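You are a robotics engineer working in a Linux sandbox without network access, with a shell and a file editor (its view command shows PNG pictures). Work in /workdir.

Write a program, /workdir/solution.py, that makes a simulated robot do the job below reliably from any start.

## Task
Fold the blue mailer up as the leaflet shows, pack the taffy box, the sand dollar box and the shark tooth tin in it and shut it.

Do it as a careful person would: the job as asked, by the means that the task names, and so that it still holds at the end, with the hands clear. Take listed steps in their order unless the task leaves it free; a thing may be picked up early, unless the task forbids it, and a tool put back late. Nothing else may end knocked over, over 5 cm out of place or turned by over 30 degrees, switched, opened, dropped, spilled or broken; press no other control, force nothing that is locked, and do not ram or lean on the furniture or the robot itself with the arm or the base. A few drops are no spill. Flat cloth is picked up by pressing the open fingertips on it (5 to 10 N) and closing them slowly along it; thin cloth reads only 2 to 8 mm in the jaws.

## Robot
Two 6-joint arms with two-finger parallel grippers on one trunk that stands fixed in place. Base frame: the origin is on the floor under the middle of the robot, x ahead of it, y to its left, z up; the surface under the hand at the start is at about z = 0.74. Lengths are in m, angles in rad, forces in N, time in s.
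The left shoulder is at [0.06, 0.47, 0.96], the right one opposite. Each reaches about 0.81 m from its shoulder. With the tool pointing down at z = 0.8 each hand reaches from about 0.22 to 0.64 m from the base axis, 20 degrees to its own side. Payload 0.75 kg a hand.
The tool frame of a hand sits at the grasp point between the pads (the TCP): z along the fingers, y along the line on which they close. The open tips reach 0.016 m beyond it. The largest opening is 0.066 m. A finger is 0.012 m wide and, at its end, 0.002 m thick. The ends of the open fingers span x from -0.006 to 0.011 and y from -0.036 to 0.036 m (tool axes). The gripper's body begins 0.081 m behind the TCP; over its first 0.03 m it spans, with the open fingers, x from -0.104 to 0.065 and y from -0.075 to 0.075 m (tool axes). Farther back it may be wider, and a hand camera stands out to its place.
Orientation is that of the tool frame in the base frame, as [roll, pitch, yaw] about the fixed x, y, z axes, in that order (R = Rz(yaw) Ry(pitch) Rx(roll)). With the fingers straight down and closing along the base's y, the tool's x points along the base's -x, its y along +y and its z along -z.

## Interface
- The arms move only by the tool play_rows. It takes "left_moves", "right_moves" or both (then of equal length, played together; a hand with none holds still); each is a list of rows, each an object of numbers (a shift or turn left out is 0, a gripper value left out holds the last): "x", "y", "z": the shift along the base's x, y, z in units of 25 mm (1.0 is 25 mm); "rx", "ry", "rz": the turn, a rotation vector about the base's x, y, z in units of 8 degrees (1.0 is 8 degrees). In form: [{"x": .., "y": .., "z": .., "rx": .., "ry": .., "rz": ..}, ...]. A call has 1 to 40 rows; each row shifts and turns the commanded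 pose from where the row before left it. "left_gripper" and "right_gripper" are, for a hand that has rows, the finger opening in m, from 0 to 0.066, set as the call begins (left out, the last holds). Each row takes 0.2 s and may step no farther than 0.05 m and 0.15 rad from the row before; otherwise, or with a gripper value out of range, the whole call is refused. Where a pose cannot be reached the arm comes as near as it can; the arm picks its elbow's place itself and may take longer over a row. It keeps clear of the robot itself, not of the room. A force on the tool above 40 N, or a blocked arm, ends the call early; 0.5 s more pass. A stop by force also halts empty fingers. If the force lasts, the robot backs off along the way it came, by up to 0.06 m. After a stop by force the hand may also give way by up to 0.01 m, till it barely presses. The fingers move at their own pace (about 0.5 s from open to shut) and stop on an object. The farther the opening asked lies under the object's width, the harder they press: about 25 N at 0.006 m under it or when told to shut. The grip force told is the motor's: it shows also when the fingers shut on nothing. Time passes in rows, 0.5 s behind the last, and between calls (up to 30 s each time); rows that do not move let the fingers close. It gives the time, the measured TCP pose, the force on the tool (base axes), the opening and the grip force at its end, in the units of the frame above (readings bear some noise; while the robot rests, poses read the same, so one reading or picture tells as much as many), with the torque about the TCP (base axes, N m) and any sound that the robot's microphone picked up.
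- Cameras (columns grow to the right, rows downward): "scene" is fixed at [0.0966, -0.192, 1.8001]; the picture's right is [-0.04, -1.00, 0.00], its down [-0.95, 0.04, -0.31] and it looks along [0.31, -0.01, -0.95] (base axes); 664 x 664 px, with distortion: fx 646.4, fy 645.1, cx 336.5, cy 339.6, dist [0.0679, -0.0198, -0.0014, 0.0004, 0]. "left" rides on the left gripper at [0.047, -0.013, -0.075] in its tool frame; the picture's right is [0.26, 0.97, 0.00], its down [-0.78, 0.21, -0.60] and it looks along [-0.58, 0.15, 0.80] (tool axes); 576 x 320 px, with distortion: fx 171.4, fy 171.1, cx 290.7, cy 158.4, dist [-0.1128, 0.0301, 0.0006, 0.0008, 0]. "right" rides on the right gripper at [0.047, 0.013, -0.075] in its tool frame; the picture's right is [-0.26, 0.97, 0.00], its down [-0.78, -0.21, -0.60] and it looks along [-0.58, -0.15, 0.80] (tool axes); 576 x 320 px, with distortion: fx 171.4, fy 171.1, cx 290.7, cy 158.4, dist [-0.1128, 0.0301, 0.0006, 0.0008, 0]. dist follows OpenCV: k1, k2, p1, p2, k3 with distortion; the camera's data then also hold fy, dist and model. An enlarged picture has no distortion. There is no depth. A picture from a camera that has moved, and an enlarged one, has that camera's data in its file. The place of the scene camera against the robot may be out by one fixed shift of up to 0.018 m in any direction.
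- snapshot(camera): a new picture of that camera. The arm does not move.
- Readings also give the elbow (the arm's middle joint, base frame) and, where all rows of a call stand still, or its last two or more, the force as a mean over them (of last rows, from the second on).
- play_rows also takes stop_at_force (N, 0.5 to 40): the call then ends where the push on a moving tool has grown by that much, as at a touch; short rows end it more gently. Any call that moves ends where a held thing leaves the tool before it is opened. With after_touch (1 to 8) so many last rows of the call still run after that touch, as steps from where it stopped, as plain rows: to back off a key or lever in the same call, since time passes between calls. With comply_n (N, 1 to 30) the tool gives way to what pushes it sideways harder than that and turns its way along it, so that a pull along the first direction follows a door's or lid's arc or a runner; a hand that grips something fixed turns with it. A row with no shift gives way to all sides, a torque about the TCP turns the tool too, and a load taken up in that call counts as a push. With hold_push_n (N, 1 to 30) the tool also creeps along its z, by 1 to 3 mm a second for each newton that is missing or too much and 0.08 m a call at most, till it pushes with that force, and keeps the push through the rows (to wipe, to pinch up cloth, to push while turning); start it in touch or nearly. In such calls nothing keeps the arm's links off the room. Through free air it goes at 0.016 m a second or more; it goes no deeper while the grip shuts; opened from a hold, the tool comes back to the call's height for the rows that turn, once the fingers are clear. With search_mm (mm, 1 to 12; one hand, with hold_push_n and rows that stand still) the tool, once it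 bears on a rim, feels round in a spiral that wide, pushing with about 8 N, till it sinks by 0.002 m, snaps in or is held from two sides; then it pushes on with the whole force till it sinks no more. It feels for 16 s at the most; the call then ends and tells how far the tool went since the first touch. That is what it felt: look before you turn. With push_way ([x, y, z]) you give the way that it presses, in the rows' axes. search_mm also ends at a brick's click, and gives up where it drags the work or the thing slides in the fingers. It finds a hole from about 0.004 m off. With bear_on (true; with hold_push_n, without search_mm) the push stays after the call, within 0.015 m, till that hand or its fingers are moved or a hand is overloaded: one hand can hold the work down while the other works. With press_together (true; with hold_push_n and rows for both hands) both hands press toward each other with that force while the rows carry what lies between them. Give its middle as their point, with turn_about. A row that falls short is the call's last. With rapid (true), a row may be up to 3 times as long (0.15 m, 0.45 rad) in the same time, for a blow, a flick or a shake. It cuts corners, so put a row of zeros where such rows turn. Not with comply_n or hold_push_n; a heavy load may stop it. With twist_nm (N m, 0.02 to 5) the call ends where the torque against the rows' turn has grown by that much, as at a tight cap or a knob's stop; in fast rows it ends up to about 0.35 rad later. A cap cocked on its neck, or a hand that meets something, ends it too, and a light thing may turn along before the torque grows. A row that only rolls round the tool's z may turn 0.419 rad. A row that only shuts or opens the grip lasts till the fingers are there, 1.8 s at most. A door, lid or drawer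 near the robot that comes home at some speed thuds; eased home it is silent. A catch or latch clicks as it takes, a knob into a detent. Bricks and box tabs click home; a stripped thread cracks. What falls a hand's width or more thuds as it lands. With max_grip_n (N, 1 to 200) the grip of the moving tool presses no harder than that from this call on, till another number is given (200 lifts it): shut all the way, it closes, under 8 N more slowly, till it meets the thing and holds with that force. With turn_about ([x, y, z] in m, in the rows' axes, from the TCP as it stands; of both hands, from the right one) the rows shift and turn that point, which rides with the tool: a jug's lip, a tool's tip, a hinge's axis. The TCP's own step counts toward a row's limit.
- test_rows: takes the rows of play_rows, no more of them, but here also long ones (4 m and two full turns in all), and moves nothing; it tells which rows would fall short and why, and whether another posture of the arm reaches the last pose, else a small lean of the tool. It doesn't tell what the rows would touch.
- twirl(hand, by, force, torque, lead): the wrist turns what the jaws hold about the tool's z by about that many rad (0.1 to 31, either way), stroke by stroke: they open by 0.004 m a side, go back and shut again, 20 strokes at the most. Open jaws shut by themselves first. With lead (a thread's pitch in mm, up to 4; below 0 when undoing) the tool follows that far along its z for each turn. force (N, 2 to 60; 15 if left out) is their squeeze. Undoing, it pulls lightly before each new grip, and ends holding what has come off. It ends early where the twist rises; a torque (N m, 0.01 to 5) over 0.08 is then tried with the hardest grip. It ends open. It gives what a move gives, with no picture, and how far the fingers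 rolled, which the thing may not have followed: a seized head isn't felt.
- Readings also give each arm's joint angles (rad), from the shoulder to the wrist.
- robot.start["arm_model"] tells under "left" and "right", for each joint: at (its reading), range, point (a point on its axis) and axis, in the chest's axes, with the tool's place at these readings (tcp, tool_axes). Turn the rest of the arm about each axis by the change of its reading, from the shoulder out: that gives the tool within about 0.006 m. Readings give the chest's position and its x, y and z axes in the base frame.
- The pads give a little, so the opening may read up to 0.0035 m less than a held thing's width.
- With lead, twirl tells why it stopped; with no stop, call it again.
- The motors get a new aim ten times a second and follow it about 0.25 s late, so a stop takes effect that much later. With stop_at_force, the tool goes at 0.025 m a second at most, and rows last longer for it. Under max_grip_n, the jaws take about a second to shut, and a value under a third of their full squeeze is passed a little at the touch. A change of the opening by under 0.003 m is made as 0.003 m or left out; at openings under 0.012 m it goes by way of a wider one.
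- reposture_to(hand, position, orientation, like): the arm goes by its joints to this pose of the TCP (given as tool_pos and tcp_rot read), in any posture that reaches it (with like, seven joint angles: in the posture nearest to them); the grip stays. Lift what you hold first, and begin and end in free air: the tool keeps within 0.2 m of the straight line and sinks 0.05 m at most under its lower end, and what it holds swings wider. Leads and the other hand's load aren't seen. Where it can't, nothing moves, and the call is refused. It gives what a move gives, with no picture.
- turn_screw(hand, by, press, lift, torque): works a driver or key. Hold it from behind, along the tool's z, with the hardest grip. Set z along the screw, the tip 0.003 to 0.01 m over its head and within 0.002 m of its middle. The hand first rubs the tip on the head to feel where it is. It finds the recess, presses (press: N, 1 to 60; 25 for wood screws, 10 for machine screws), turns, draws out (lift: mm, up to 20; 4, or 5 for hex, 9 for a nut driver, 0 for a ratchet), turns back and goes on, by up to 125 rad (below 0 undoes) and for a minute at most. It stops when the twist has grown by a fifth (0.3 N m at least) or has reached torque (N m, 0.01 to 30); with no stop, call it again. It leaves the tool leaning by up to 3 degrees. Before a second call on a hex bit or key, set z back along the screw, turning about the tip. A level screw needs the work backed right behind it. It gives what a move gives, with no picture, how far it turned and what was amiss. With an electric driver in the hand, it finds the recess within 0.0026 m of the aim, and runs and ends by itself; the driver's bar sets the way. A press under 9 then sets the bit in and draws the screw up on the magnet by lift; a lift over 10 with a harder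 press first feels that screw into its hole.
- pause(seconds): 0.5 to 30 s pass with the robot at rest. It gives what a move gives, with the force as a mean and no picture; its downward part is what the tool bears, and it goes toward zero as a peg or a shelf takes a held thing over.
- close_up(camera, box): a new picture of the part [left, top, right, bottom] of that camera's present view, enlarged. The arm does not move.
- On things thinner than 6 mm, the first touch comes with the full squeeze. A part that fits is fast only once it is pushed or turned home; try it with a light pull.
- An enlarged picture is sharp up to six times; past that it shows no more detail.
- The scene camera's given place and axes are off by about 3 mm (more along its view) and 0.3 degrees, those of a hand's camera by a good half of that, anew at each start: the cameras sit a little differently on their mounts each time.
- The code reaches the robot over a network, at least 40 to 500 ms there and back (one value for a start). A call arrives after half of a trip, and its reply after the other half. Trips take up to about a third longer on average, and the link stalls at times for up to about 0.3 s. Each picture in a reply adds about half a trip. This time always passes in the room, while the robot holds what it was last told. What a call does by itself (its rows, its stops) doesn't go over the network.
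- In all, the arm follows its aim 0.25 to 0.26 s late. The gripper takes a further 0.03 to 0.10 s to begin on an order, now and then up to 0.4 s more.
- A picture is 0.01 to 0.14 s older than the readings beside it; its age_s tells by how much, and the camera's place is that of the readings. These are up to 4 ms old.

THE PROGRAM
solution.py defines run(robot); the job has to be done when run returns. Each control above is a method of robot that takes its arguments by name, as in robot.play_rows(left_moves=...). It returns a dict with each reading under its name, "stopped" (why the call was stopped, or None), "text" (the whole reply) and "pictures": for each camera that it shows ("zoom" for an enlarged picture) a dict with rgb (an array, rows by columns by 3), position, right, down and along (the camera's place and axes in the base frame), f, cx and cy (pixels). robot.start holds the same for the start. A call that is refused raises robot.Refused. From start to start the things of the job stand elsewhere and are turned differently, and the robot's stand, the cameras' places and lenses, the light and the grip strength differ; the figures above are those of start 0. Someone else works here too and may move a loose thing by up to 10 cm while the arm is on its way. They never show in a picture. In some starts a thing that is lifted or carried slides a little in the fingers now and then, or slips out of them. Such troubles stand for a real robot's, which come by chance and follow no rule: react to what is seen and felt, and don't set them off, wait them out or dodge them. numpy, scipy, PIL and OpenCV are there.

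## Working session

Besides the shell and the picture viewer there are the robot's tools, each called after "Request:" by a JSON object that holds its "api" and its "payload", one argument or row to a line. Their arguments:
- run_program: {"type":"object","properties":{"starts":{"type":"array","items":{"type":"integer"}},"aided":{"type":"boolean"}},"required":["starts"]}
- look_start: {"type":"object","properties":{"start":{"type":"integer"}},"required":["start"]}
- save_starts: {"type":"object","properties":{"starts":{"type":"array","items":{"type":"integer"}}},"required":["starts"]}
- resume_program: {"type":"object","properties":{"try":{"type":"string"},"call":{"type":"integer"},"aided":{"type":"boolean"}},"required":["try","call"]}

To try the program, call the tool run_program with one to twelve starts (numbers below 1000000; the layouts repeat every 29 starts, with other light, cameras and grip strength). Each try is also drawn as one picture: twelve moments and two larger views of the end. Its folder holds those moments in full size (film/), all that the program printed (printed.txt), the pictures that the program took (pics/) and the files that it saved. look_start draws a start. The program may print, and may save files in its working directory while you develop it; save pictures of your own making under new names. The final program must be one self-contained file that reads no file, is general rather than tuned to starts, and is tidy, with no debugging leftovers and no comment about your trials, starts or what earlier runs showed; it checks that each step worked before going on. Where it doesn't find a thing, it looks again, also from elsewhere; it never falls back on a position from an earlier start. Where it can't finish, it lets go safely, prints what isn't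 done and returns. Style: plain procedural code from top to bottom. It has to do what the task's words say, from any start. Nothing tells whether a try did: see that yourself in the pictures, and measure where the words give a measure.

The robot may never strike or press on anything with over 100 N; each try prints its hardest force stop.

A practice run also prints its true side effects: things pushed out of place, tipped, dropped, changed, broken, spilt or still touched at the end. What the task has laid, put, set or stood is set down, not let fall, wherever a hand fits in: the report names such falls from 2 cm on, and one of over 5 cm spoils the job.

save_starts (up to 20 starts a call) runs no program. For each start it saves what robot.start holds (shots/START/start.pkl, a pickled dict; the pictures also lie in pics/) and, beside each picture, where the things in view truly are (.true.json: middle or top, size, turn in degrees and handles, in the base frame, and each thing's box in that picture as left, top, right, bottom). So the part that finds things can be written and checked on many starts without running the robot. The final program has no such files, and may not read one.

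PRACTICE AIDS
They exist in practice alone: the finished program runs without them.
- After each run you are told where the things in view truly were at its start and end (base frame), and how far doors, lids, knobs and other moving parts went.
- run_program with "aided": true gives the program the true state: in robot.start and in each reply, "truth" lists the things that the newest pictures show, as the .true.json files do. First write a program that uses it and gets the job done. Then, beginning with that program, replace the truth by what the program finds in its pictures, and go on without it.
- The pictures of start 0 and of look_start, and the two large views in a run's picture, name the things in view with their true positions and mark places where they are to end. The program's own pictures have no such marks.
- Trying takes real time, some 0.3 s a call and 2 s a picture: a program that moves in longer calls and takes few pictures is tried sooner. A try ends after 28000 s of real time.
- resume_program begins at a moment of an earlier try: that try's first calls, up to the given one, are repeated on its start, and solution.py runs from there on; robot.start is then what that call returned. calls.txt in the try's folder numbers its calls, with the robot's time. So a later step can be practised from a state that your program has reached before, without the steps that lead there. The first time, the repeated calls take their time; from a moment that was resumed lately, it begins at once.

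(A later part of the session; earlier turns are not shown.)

Request:
{"api": "resume_program", "payload": {
  "try": "040_start219",
  "call": 141,
  "aided": true
}}

```text
start 219: the program ran to its end; ended at 449 s after 105 calls; force stops 0; side effects: none; picture: runs/043_start219/film.png
truly, at the start (base frame, m): blue mailer middle [0.371, -0.011, 0.741], turned -85.0 degrees; taffy box middle [0.487, 0.23, 0.748], turned 107.0 degrees; blue mailer inside top [0.375, -0.011, 0.743], turned -85.0 degrees; sand dollar box middle [0.391, -0.309, 0.748], turned -140.0 degrees; shark tooth tin middle [0.523, -0.211, 0.748], turned 101.0 degrees; blue mailer left wall top middle [0.359, 0.138, 0.741], turned to -0.0 degrees (shut 90.0, open 0.0); blue mailer left outer wall middle [0.362, 0.106, 0.741], turned to -0.0 degrees (shut 90.0, open 0.0); blue mailer left back ear middle [0.441, 0.103, 0.741], turned to 0.0 degrees (shut 90.0, open 0.0); blue mailer left inner wall middle [0.356, 0.17, 0.741], turned to -0.0 degrees (shut 90.0, open 0.0); blue mailer left front ear middle [0.284, 0.089, 0.741], turned to -0.0 degrees (shut 90.0, open 0.0); blue mailer left lid wing middle [0.522, 0.1, 0.741], turned to 0.0 degrees (shut 90.0, open 0.0); blue mailer back wall middle [0.452, -0.004, 0.741], turned to -0.0 degrees (shut 90.0, open 0.0); blue mailer front wall middle [0.292, -0.018, 0.741], turned to 0.0 degrees (shut 90.0, open 0.0); blue mailer lid middle [0.53, 0.002, 0.741], turned to -0.0 degrees (shut 90.0, open 0.0); blue mailer right front ear middle [0.302, -0.125, 0.741], turned to -0.0 degrees (shut 90.0, open 0.0); blue mailer right wall top middle [0.384, -0.16, 0.741], turned to -0.0 degrees (shut 90.0, open 0.0)
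truly, at the end (base frame, m): blue mailer middle [0.377, 0.002, 0.741], turned -90.0 degrees; taffy box middle [0.42, 0.422, 0.748], turned 90.0 degrees; blue mailer inside top [0.381, 0.002, 0.743], turned -90.0 degrees; sand dollar box middle [0.343, -0.431, 0.748], turned -180.0 degrees; shark tooth tin middle [0.462, -0.433, 0.748], turned 75.0 degrees; blue mailer right wall top middle [0.378, -0.083, 0.801], turned to 70.0 degrees (shut 90.0, open 0.0); blue mailer right inner wall middle [0.378, -0.079, 0.774], turned to 108.4 degrees (shut 90.0, open 0.0); blue mailer right lid wing middle [0.457, -0.096, 0.844], turned to 1.4 degrees (shut 90.0, open 0.0); blue mailer right outer wall middle [0.378, -0.086, 0.771], turned to 89.8 degrees (shut 90.0, open 0.0); blue mailer right front ear middle [0.348, -0.083, 0.77], turned to 89.5 degrees (shut 90.0, open 0.0); blue mailer right back ear middle [0.409, -0.083, 0.771], turned to 89.5 degrees (shut 90.0, open 0.0); blue mailer left lid wing middle [0.456, 0.101, 0.844], turned to 0.0 degrees (shut 90.0, open 0.0); blue mailer lid middle [0.456, 0.002, 0.844], turned to -21.5 degrees (shut 90.0, open 0.0); blue mailer front wall middle [0.325, 0.002, 0.77], turned to 88.8 degrees (shut 90.0, open 0.0); blue mailer left front ear middle [0.347, 0.087, 0.77], turned to 89.5 degrees (shut 90.0, open 0.0); blue mailer back wall middle [0.431, 0.002, 0.771], turned to 84.9 degrees (shut 90.0, open 0.0)
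truly, parts that move: blue mailer left wall top turns from 90 (shut) to 0 (open) degrees: -0 at the start, -0 to 0.3 on the way, 0.3 at the end; blue mailer left outer wall turns from 90 (shut) to 0 (open) degrees: -0 at the start, -0 to 0.3 on the way, 0.2 at the end; blue mailer left back ear turns from 90 (shut) to 0 (open) degrees: 0 at the start, -38.6 to 150.2 on the way, 83.5 at the end; blue mailer left inner wall turns from 90 (shut) to 0 (open) degrees: -0 at the start, -0 to -0 on the way, -0 at the end; blue mailer left front ear turns from 90 (shut) to 0 (open) degrees: -0 at the start, -19 to 159.7 on the way, 89.5 at the end; blue mailer left lid wing turns from 90 (shut) to 0 (open) degrees: 0 at the start, 0 to 0 on the way, 0 at the end; blue mailer back wall turns from 90 (shut) to 0 (open) degrees: -0 at the start, -0 to 149.5 on the way, 84.9 at the end; blue mailer front wall turns from 90 (shut) to 0 (open) degrees: 0 at the start, 0 to 92.7 on the way, 88.8 at the end
```

```bash
cd /workdir && ./V 4 400 | cut -c1-190 | sed 's/ goal \[[^]]*\]//' | tail -n +8
```

```text
  up r tip [-1.  48.2 58.7] F [6. 8. 6.] w 0.0 box(-0 0 1 y-0 t0) B=94 F=51 Lid=10.0 lFE=-7.1 rFE=-7.1
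  over r tip [ 4.2 10.2 31.9] F [13. 18. 23.] w 0.0 box(-0 0 1 y-0 t0) B=144 F=51 Lid=-41 Tuck=1.3 lBE=-16 lFE=-7.1 rBE=-16 rFE=-7.1
  held r tip [ 4.3  7.9 27.9] F [ 4.  8. 15.] w 0.0 box(-0 0 1 y-0 t0) B=150 F=51 Lid=-49 Tuck=1.3 lBE=-39 lFE=-7.1 rBE=-39 rFE=-7.1
  back r tip [  0.4 250.3  58.6] F [ -8.  -2. -10.] w 0.0 box(-0 0 1 y-0 t0) B=84 F=51 Lid=-25 lBE=-19 lFE=-7.1 rBE=-19 rFE=-7.1
  upright l tip [  0.2 -15.6   3.1] F [ 5. -9. 14.] w 0.0 box(-0 0 1 y-0 t0) B=84 F=71 Lid=-25 lBE=-19 lFE=-14 rBE=-19 rFE=-14
None box d(-0 0 1) yaw -0 tilt 0 B=84 F=71 Lid=-25 Tuck=1 lBE=-19 lFE=-14 rBE=-19 rFE=-14
CKPT B 167
  gripped l tip [ 30.5 -63.7  29.9] F [-0.  0.  3.] w 2.2 box(-0 -3 1 y0 t0) B=83 F=70 Lid=-25 lFE=-14 rBE=-19 rFE=-14
  carried l tip [ 29.1 -62.6  30.3] F [-16.  -5.   2.] w 2.2 box(-2 -1 2 y0 t0) B=83 F=72 Lid=-25 lFE=-14 rBE=-19 rFE=-14
None box d(-2 -1 1) yaw 0 tilt 0 B=82 F=72 Lid=-25 Tuck=1 lFE=-14 rBE=-19 rFE=-14
CKPT PB 176
  ear l tip [-55.8 -34.5  15.2] F [-7. -6.  6.] w 0.0 box(-0 1 1 y0 t0) B=82 F=78 Lid=-25 lBE=-19 lFE=159 rFE=-14
  back l tip [-104.   -24.2   15.6] F [ 6.  6. -8.] w 0.0 box(-0 1 1 y0 t0) B=82 F=78 Lid=-25 lBE=-19 lFE=90 rFE=-14
  ear l tip [-57.2  32.1  16.7] F [-7. -5.  6.] w 0.0 box(-0 0 1 y0 t0) B=76 F=78 Lid=-25 lBE=148 lFE=90 rFE=-14
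  back l tip [-105.6   23.6   15.9] F [-1. -2. -6.] w 0.0 box(-0 0 1 y0 t0) B=76 F=78 Lid=-25 lBE=84 lFE=90 rFE=-14
None box d(1 -0 1) yaw 0 tilt 0 B=76 F=78 Lid=-25 Tuck=1 lBE=84 lFE=90 rFE=-14
  ear r tip [ 56.3 -34.1  14.5] F [ 6. -5.  5.] w 0.0 box(0 -0 1 y0 t0) B=76 F=79 Lid=-25 lBE=84 lFE=90 rBE=-19 rFE=157
  back r tip [105.7 -23.9  15. ] F [-6.  6. -9.] w 0.0 box(0 -0 1 y0 t0) B=76 F=79 Lid=-25 lBE=84 lFE=90 rBE=-19 rFE=88
  ear r tip [58.3 32.5 15.2] F [ 7. -7.  6.] w 0.0 box(0 -0 1 y0 t0) B=76 F=79 Lid=-25 lBE=84 lFE=90 rBE=147 rFE=88
  back r tip [107.   24.   15.2] F [ 0. -2. -4.] w 0.0 box(0 -0 1 y0 t0) B=76 F=79 Lid=-25 lBE=84 lFE=90 rBE=83 rFE=88
None box d(0 -0 1) yaw 0 tilt 0 B=76 F=79 Lid=-25 lBE=84 lFE=90 rBE=83 rFE=88
CKPT E 207
  front r tip [ 73.4 -57.9  29.7] F [ 6. -7.  7.] w 0.0 box(0 -0 1 y0 t0) B=76 F=93 Lid=-25 lBE=84 lFE=90 rBE=83 rFE=88
  back r tip [108.9  67.3 107.5] F [-5. 13. -5.] w 0.0 box(0 -0 1 y0 t0) B=93 F=89 Lid=-13 Tuck=1.2 lBE=84 lFE=90 rBE=83 rFE=88 rW=8.3
  done r tip [181.7  20.8  88.2] F [-2. 10. -8.] w 0.0 box(0 -0 1 y0 t0) B=86 F=89 Lid=-21 lBE=84 lFE=90 rBE=83 rFE=88 rW=1.5
CKPT W 214
None box d(-1 -1 1) yaw 0 tilt 0 B=85 F=89 Lid=-21 lBE=84 lFE=90 rBE=83 rFE=88 rW=2
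  pried r tip [190.2 -21.7  43. ] F [ 6. -0. -5.] w 65.9 box(-1 0 1 y0 t0) B=85 F=89 lBE=84 lFE=90 rBE=83 rFE=88 rI=27 rT=19 rW=1.4
  let go r tip [223.7 -21.7  25.1] F [-1.  2.  4.] w 65.8 box(-2 0 1 y0 t0) B=85 F=89 Lid=-21 lBE=84 lFE=90 rBE=83 rFE=88 rI=9.8 rT=4.9
  under r tip [195.2 -22.5   4.2] F [ 4. -5.  5.] w 35.8 box(-2 0 1 y0 t0) B=85 F=89 Lid=-21 lBE=84 lFE=90 rBE=83 rFE=88 rI=9.8 rT=4.9
  up r tip [ 74.9 -24.3 100. ] F [ 8. -7.  3.] w 35.8 box(-2 0 1 y0 t0) B=84 F=89 lBE=84 lFE=90 rBE=88 rFE=89 rI=19 rO=85 rT=13 rW=1.4
  o85 r tip [96.3 -1.1 81.2] F [ 6. -7.  4.] w 47.7 box(-2 -1 1 y0 t0) B=83 F=89 lBE=84 lFE=90 rBE=87 rFE=88 rI=12 rO=80 rT=7.8 rW=1.4
CKPT Or 230
  roll30 r tip [76.5 -5.7 76.6] F [ 9. -9.  4.] w 47.7 box(-2 -1 1 y0 t0) B=83 F=89 lBE=84 lFE=90 rBE=90 rFE=90 rI=20 rO=90 rT=18 rW=1.4
  roll55 r tip [68.9 -6.2 68.9] F [2. 0. 0.] w 48.2 box(-2 -1 1 y0 t0) B=83 F=89 lBE=84 lFE=90 rBE=90 rFE=90 rI=25 rO=90 rT=49 rW=1.4
  roll80 r tip [66.9 -6.5 59.8] F [ 5. -3.  6.] w 48.2 box(-2 -1 1 y0 t0) B=83 F=89 lBE=84 lFE=90 rBE=90 rFE=90 rI=22 rO=90 rT=83 rW=1.4
  roll102 r tip [67.2 -5.3 52.4] F [ 5. -5.  9.] w 48.3 box(-2 -1 1 y0 t0) B=83 F=89 lBE=84 lFE=90 rBE=90 rFE=90 rI=41 rO=90 rT=90 rW=1.4
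  roll108 r tip [61.3 -3.  46.6] F [ 7. -6.  4.] w 48.0 box(-2 -1 1 y0 t0) B=84 F=89 Lid=-21 lFE=90 rBE=89 rFE=89 rI=39 rO=90 rT=93 rW=1.4
  roll114 r tip [51.9 -1.6 40. ] F [ 9. -6.  5.] w 47.8 box(-1 -1 1 y0 t0) B=84 F=89 Lid=-21 lFE=90 rBE=89 rFE=89 rI=37 rO=89 rT=93 rW=1.4
  roll122 r tip [48.4 -0.1 33.8] F [ 8. -6.  3.] w 47.8 box(-1 -1 1 y0 t0) B=84 F=89 Lid=-21 lFE=90 rBE=89 rFE=89 rI=40 rO=89 rT=94 rW=1.4
  roll130 r tip [47.  -0.4 26.4] F [ 6. -4.  5.] w 47.8 box(-1 -1 1 y0 t0) B=85 F=89 Lid=-21 lFE=90 rBE=89 rFE=89 rI=44 rO=89 rT=95 rW=1.4
CKPT Rr 240
  pinch r tip [84.1 -2.  20.5] F [-4.  1.  5.] w 12.5 box(2 -1 1 y0 t0) B=85 F=89 Lid=-22 lFE=90 rBE=90 rFE=90 rI=105 rO=90 rT=70 rW=1.4
[] None
  hard r tip [84.1 -1.1 20.3] F [ 3. -2.  8.] w 8.2 box(0 -1 2 y0 t0) B=85 F=89 Lid=-22 lFE=90 rBE=90 rFE=90 rI=109 rO=90 rT=71 rW=1.4
33.1 []
pinch box d(0 -1 2) yaw 0 tilt 0 B=85 F=89 Lid=-22 lFE=90 rBE=90 rFE=90 rI=109 rO=90 rT=71 rW=1
  off r tip [87.  -1.4 97.9] F [ 0.  1. -7.] w 55.4 box(0 -1 1 y0 t0) B=85 F=89 Lid=-22 lFE=90 rBE=90 rFE=90 rI=108 rO=90 rT=70 rW=1.4
side box d(0 -1 1) yaw 0 tilt 0 B=85 F=89 Lid=-22 lFE=90 rBE=90 rFE=90 rI=108 rO=90 rT=70 rW=1
CKPT S1 246
```

```bash
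cd /workdir; ls; wc -l *.py
```

```text
L
V
__pycache__
a1.py
a2.py
a3.py
act.py
core.py
dev.py
dry.py
e1.py
e10.py
e11.py
e12.py
e13.py
e14.py
e15.py
e16.py
e17.py
e2.py
e3.py
e4.py
e5.py
e6.py
e7.py
e8.py
e9.py
fit0.py
fold.py
geo.py
items.py
kin.py
lay.py
lib0.py
m0.png
m1.png
mk
mont.py
pics
rect.png
rect.py
runs
see.py
shots
solution.py
start0
t1.py
t2.py
t3.py
t4.py
    21 a1.py
    26 a2.py
    15 a3.py
   118 act.py
   248 core.py
    79 dev.py
    57 dry.py
    21 e1.py
    21 e10.py
    44 e11.py
    20 e12.py
    34 e13.py
    33 e14.py
    48 e15.py
    40 e16.py
    10 e17.py
    18 e2.py
    15 e3.py
    13 e4.py
    29 e5.py
    12 e6.py
    11 e7.py
    18 e8.py
    12 e9.py
    41 fit0.py
   189 fold.py
    77 geo.py
    74 items.py
    26 kin.py
    28 lay.py
    64 lib0.py
    12 mont.py
    25 rect.py
    59 see.py
   854 solution.py
     9 t1.py
    13 t2.py
    14 t3.py
    12 t4.py
  2460 total
```

```bash
cd /workdir; cat core.py; cat act.py
```

```text
import cv2
import numpy as np
from scipy.ndimage import map_coordinates
from scipy.optimize import least_squares
from scipy.spatial.transform import Rotation

S = {}
SIDE = {"left": 1, "right": -1}
OTHER = {"left": "right", "right": "left"}
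DOWN = np.diag([-1.0, 1.0, -1.0])
UPPER, BEND = np.hypot(0.0596, 0.3), np.arctan2(0.0596, 0.3)
LINKS = np.array([[0, 0, 0], [0.0596, 0, 0.3], [0, 0, 0.2], [0, 0, 0.1], [0, 0, 0.105], [0, 0, 0.095]])
Q_LOW = np.array([-3.05, -1.81, 0.035, -3.05, -1.83, -3.05])
Q_HIGH = np.array([3.05, 1.22, 3.10, 3.05, 2.19, 3.05])


STIFFNESS = np.array([90.0, 265, 227, 40, 80, 30])
NO_PUSH = np.zeros(3)


def rot(v):
    return cv2.Rodrigues(np.array(v, float))[0]


def rotvec(R):
    return Rotation.from_matrix(R).as_rotvec()


def about(axis, degrees):
    return rot(np.eye(3)["xyz".index(axis)] * np.radians(degrees))


def unit(v):
    return np.array(v, float) / np.linalg.norm(v)


def aim(z, x):
    """Tool axes with the fingers along z and the camera's side toward x."""
    z = unit(z)
    x = unit(np.array(x, float) - z * np.dot(x, z))
    return np.array([x, np.cross(z, x), z]).T


def shoulder(hand):
    return np.array([0.06, 0.47 * SIDE[hand], 0.96])


def links(hand, q):
    """Places of the joints and of the TCP, and the tool's axes."""
    points, R = [shoulder(hand)], np.eye(3)
    for axis, angle, link in zip((2, 1, 1, 2, 1, 2), q, LINKS):
        R = R @ rot(np.eye(3)[axis] * angle)
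        points.append(points[-1] + R @ link)
    return np.array(points), R


def forward(hand, q):
    points, R = links(hand, q)
    return points[-1], R


def inverse(hand, p, R, near=None):
    wrist = p - 0.2 * R[:, 2] - shoulder(hand)
    d = min(np.linalg.norm(wrist), UPPER + 0.2999)
    q1 = np.arctan2(wrist[1], wrist[0])
    lean = np.arctan2(np.hypot(wrist[0], wrist[1]), wrist[2])
    q2 = lean - np.arccos((UPPER ** 2 + d * d - 0.09) / (2 * UPPER * d)) - BEND
    q3 = lean + np.arccos((0.09 + d * d - UPPER ** 2) / (0.6 * d)) - q2
    M = (rot([0, 0, q1]) @ rot([0, q2 + q3, 0])).T @ R
    q = np.array([q1, q2, q3, np.arctan2(M[1, 2], M[0, 2]), np.arccos(np.clip(M[2, 2], -1, 1)),
                  np.arctan2(M[2, 1], -M[2, 0])])
    if near is None:
        return q
    both = [q, q + [0, 0, 0, np.pi, -2 * q[4], np.pi]]
    for c in both:
        c[[3, 5]] = near[[3, 5]] + (c[[3, 5]] - near[[3, 5]] + np.pi) % (2 * np.pi) - np.pi
    return min(both, key=lambda c: np.abs(c - near).sum())


def true_pose(hand, q, error=None):
    """Where the tool truly is at these joint readings; error: joint offsets, base shift and turn."""
    e = S["error"][hand] if error is None else error
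    p, R = forward(hand, q + e[:6])
    Q = rot(e[9:12])
    return shoulder(hand) + e[6:9] + Q @ (p - shoulder(hand)), Q @ R


def joints_for(hand, p, R, near=None):
    e = S["error"][hand]
    Q = rot(e[9:12]).T
    return inverse(hand, shoulder(hand) + Q @ (p - shoulder(hand) - e[6:9]), Q @ R, near) - e[:6]


def read_pose(hand):
    reply = S["reply"]
    return np.array(reply[hand + "_tool_pos"]), Rotation.from_euler("xyz", reply[hand + "_tcp_rot"]).as_matrix()


def read_joints(hand):
    q = np.array(S["reply"][hand + "_joint angles"])[[0, 1, 3, 4, 5, 6]]
    q[[0, 3, 5]] *= -SIDE[hand]
    return inverse(hand, *read_pose(hand), near=q)


def where(hand):
    return true_pose(hand, read_joints(hand))


def lag(hand, q, way):
    """How far the joints rest from their command: sag, and friction against the way they last moved."""
    points = links(hand, q)[0]
    reach = np.linalg.norm(points[4, :2] - points[0, :2])
    load = 0.45 + 1.45 * reach
    sag = np.array([0, 0.94 * load, 0.38, 0, 0, 0])
    friction = np.array([0.10, 0.70 * load, 0.42, 0.18, 0.22, 0.16])
    return np.radians(sag - friction * way)


def give(hand, q, push):
    """How far the soft joints have to be commanded beyond q for the fingertips to push with that force."""
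    points, R = links(hand, q)
    across = [-np.sin(q[0]), np.cos(q[0]), 0]
    forearm = unit(points[4] - points[3])
    axes = np.array([[0, 0, 1], across, across, forearm, R @ [np.sin(q[5]), np.cos(q[5]), 0], R[:, 2]])
    return np.cross(axes, points[-1] + 0.016 * R[:, 2] - points[:-1]) @ push / STIFFNESS


def between(a, b, t):
    """A way point is a place, axes and, if given, the force that the fingertips exert there."""
    a, b = (*a, NO_PUSH), (*b, NO_PUSH)
    return a[0] + t * (b[0] - a[0]), rot(t * rotvec(b[1] @ a[1].T)) @ a[1], a[2] + t * (b[2] - a[2])


def rows_for(paths, step, turn):
    """Rows that take the hands' true poses through their way points, and the state after each row."""
    rows = {hand: [] for hand in paths}
    states = {hand: [] for hand in paths}
    now = {hand: S["arm"][hand] for hand in paths}
    for i in range(max(len(path) for path in paths.values())):
        ends = {hand: (now[hand]["goal"], path[min(i, len(path) - 1)]) for hand, path in paths.items()}
        n = max(max(np.linalg.norm(b[0] - a[0]) / step, np.linalg.norm(rotvec(b[1] @ a[1].T)) / turn)
                for a, b in ends.values())
        n = max(1, int(np.ceil(n - 1e-6)))
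        for k in range(1, n + 1):
            for hand, (a, b) in ends.items():
                old, goal = now[hand], between(a, b, k / n)
                q = joints_for(hand, *goal[:2], near=old["q"])
                q = q + give(hand, q, goal[2])
                ahead = q - old["trail"]
                way = np.clip(old["way"] + 0.75 * ahead / np.radians(0.12), -1, 1)
                command = forward(hand, q - lag(hand, q, way))
                shift, spin = command[0] - old["command"][0], rotvec(command[1] @ old["command"][1].T)
                over = max(1, np.linalg.norm(shift) / 0.0495, np.linalg.norm(spin) / 0.148)
                shift, spin = shift / over, spin / over
                command = (old["command"][0] + shift, rot(spin) @ old["command"][1])
                now[hand] = {"goal": goal, "q": q, "trail": q - 0.25 * ahead, "way": way, "command": command}
                states[hand].append(now[hand])
                values = np.r_[shift / 0.025, np.degrees(spin) / 8]
                rows[hand].append(dict(zip(("x", "y", "z", "rx", "ry", "rz"), map(float, values))))
    return rows, states


def move(paths, step=0.03, turn=0.11, grip=None, **options):
    """Play way points (true poses in the base frame); returns why the call was stopped, or None."""
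    rows, states = rows_for(paths, step, turn)
    count = len(next(iter(rows.values())))
    for first in range(0, count, 40):
        args = {hand + "_moves": rows[hand][first:first + 40] for hand in paths}
        args.update({hand + "_gripper": float(width) for hand, width in (grip or {}).items()})
        S["reply"] = S["robot"].play_rows(**args, **options)
        trouble = S["reply"]["stopped"] or next((key for key in S["reply"] if "out of reach" in key), None)
        if trouble:
            for hand in paths:
                rest_here(hand, read_pose(hand))
            S["adrift"] = set(SIDE)
            return trouble
        for hand in paths:
            state = states[hand][first:first + 40][-1]
            S["arm"][hand] = dict(state, trail=state["q"])
    return None


def rest_here(hand, command):
    q = read_joints(hand)
    S["arm"][hand] = {"goal": where(hand), "q": q, "trail": q, "way": np.zeros(6), "command": command}


def trim(*hands):
    """In free air: let the next move start from where the joints have come to rest."""
    for hand in hands:
        S["arm"][hand] = dict(S["arm"][hand], trail=read_joints(hand))


def swing(hand, p, R):
    """Go by the joints, which also makes the commanded pose known."""
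    q = joints_for(hand, p, R)
    p, R = forward(hand, q)
    like = q * [-SIDE[hand], 1, 1, -SIDE[hand], 1, -SIDE[hand]]
    S["reply"] = S["robot"].reposture_to(hand=hand, position=p.tolist(), like=np.insert(like, 2, 0).tolist(),
                                         orientation=Rotation.from_matrix(R).as_euler("xyz").tolist())
    rest_here(hand, read_pose(hand) if S["reply"]["stopped"] else (p, R))
    S["adrift"].discard(hand)


def project(camera, points):
    d = np.asarray(points, float) - camera["position"]
    z = np.maximum(d @ camera["along"], 1e-3)
    x, y = d @ camera["right"] / z, d @ camera["down"] / z
    if "dist" in camera:
        k1, k2, p1, p2, _ = camera["dist"]
        r2 = x * x + y * y
        k = 1 + k1 * r2 + k2 * r2 * r2
        x, y = x * k + 2 * p1 * x * y + p2 * (r2 + 2 * x * x), y * k + p1 * (r2 + 2 * y * y) + 2 * p2 * x * y
    return np.stack([camera["f"] * x + camera["cx"], camera.get("fy", camera["f"]) * y + camera["cy"]], -1)


def mount(hand):
    """Nominal place and axes of a hand's camera in its tool frame."""
    s = SIDE[hand]
    axes = np.array([[0.2560 * s, 0.9667, 0], [-0.7762, 0.2055 * s, -0.5960], [-0.5761, 0.1528 * s, 0.8030]]).T
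    return np.array([0.047, -0.0128 * s, -0.0758]), Rotation.from_matrix(axes).as_matrix()


def hand_picture(hand):
    picture = dict(S["robot"].snapshot(camera=hand)["pictures"][hand])
    place, axes = mount(hand)
    R = Rotation.from_matrix(np.array([picture["right"], picture["down"], picture["along"]]).T @ axes.T).as_matrix()
    picture["q"] = inverse(hand, picture["position"] - R @ place, R, near=S["arm"][hand]["q"])
    picture["hand"] = hand
    return picture


def hand_camera(picture, error=None):
    """The picture's camera data, corrected by the arm's calibration."""
    hand = picture["hand"]
    e = S["error"][hand] if error is None else error
    p, R = true_pose(hand, picture["q"], e)
    place, axes = mount(hand)
    axes = R @ rot(e[15:18]) @ axes
    return dict(picture, position=p + R @ (place + e[12:15]), right=axes[:, 0], down=axes[:, 1], along=axes[:, 2])


def begin(robot):
    S.update(robot=robot, reply=robot.start, error={hand: np.zeros(18) for hand in SIDE}, arm={}, adrift=set(SIDE),
             scene=robot.start["pictures"]["scene"])
    for hand in SIDE:
        rest_here(hand, read_pose(hand))



TABLE = 0.74
UP = np.array([0, 0, 1.0])
OPEN = 0.066
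SHUT_TIP = (3, 0, 15)


def at(point, R, tip=SHUT_TIP, push=(0, 0, 0)):
    """Way point with the tool's point tip at a point of the mailer's frame (both mm); R and push in its axes."""
    centre, M = S["box"]
    return centre + M @ (np.array(point, float) - R @ tip) / 1000, M @ R, M @ np.array(push, float)


def local(p):
    return S["box"][1].T @ (p - S["box"][0]) * 1000


def tip_at(hand, tip=SHUT_TIP):
    p, R = where(hand)
    return local(p + R @ tip / 1000)


def heading(azimuth, elevation):
    a, e = np.radians([azimuth, elevation])
    return np.array([np.cos(a) * np.cos(e), np.sin(a) * np.cos(e), -np.sin(e)])


def chisel(azimuth, elevation, side):
    """Fingers one behind the other; the camera is on their left (side 1) or right (side -1)."""
    return aim(heading(azimuth, elevation), side * heading(azimuth + 90, 0))


def rear_tip(side, width):
    return 3, -side * (500 * width + 0.5), 15


def glide(goals, grip=None):
    """Go through free air, by the joints, without sinking under the straight line."""
    for hand in S["adrift"] & set(goals):
        swing(hand, *raised(where(hand), 0.03))
    paths = {}
    spans = {hand: (S["arm"][hand]["q"], joints_for(hand, *goal[:2])) for hand, goal in goals.items()}
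    n = 2 + int(max(np.abs(b - a).max() for a, b in spans.values()) / 0.11)
    for hand, (a, b) in spans.items():
        poses = [true_pose(hand, a + (b - a) * t) for t in np.linspace(0, 1, n + 1)]
        line = np.linspace(poses[0][0][2], poses[-1][0][2], n + 1)
        paths[hand] = [(p + UP * max(0, z - p[2]), R) for (p, R), z in zip(poses, line)][1:]
    return move(paths, step=0.045, turn=0.14, grip=grip)


def raised(pose, height):
    return pose[0] + UP * height, pose[1]


def rise(hand, height=0.07, back=0.0):
    p, R = where(hand)
    if len(S["arm"][hand]["goal"]) > 2 and np.any(S["arm"][hand]["goal"][2]):
        move({hand: [(p + UP * 0.002, R)]})
    trim(hand)
    move({hand: [(p + UP * height - R[:, 2] * back, R)]})


def hold(hand, point, R, force, height=0.07):
    """Press on the mailer with the shut fingers."""
    pose = at(point, R)
    glide({hand: raised(pose, height)}, grip={hand: 0})
    move({hand: [raised(pose, 0.008)]})
    trim(hand)
    move({hand: [pose] + [at(point, R, push=-UP * force * k) for k in (0.15, 0.4, 0.7, 1)]}, step=0.004)


def arc(hinge, out, radius, degrees):
    a = np.radians(degrees)
    return np.array([*hinge, 1.5]) + radius * (np.cos(a) * np.array([*out, 0]) + np.sin(a) * UP)


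def wait(seconds):
    S["reply"] = S["robot"].pause(seconds=seconds)


def on_flap(hinge, out, degrees, radius, R, tip=SHUT_TIP, force=0, inward=0, gap=1.5):
    """Way point with the fingertip pushing on the outer face of a flap that stands at that angle."""
    a, o = np.radians(degrees), np.array([*out, 0.0])
    along, across = np.cos(a) * o + np.sin(a) * UP, np.cos(a) * UP - np.sin(a) * o
    return at(arc(hinge, out, radius, degrees) - gap * across, R, tip, force * across - inward * along)


def shortfall(hand):
    """How far the fingertips rest from their way point, and the further push that would bring them there."""
    p, R = S["arm"][hand]["goal"][:2]
    now, Q = where(hand)
    miss = p + 0.015 * R[:, 2] - now - 0.015 * Q[:, 2]
    q = read_joints(hand)
    soft = [forward(hand, q + give(hand, q, f)) for f in (NO_PUSH, *np.eye(3))]
    soft = np.array([p + 0.015 * R[:, 2] for p, R in soft])
    return miss, np.linalg.solve((soft[1:] - soft[0]).T + 0.0004 * np.eye(3), miss)


def follow(hand, path, limit=24, extra=NO_PUSH, within=0.003):
    """Go from way point to way point against a load; returns the push that it took beyond the foreseen."""
    for p, R, push in path:
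        for _ in range(3):
            total = push + extra
            total = total * min(1, limit / max(np.linalg.norm(total), 0.1))
            if move({hand: [(p, R, total)]}, step=0.015):
                return None
            miss, more = shortfall(hand)
            extra = total - push + 0.8 * more
            show('   fol %s'%(S['box'][1].T@total).round(0), hand)
            if np.linalg.norm(miss) < within:
                break
    return extra


def jaws(hand, width, force=200):
    S["reply"] = S["robot"].play_rows(**{hand + "_moves": [{}], hand + "_gripper": width}, max_grip_n=force)
    return S["reply"][hand + "_grip_width"]
```

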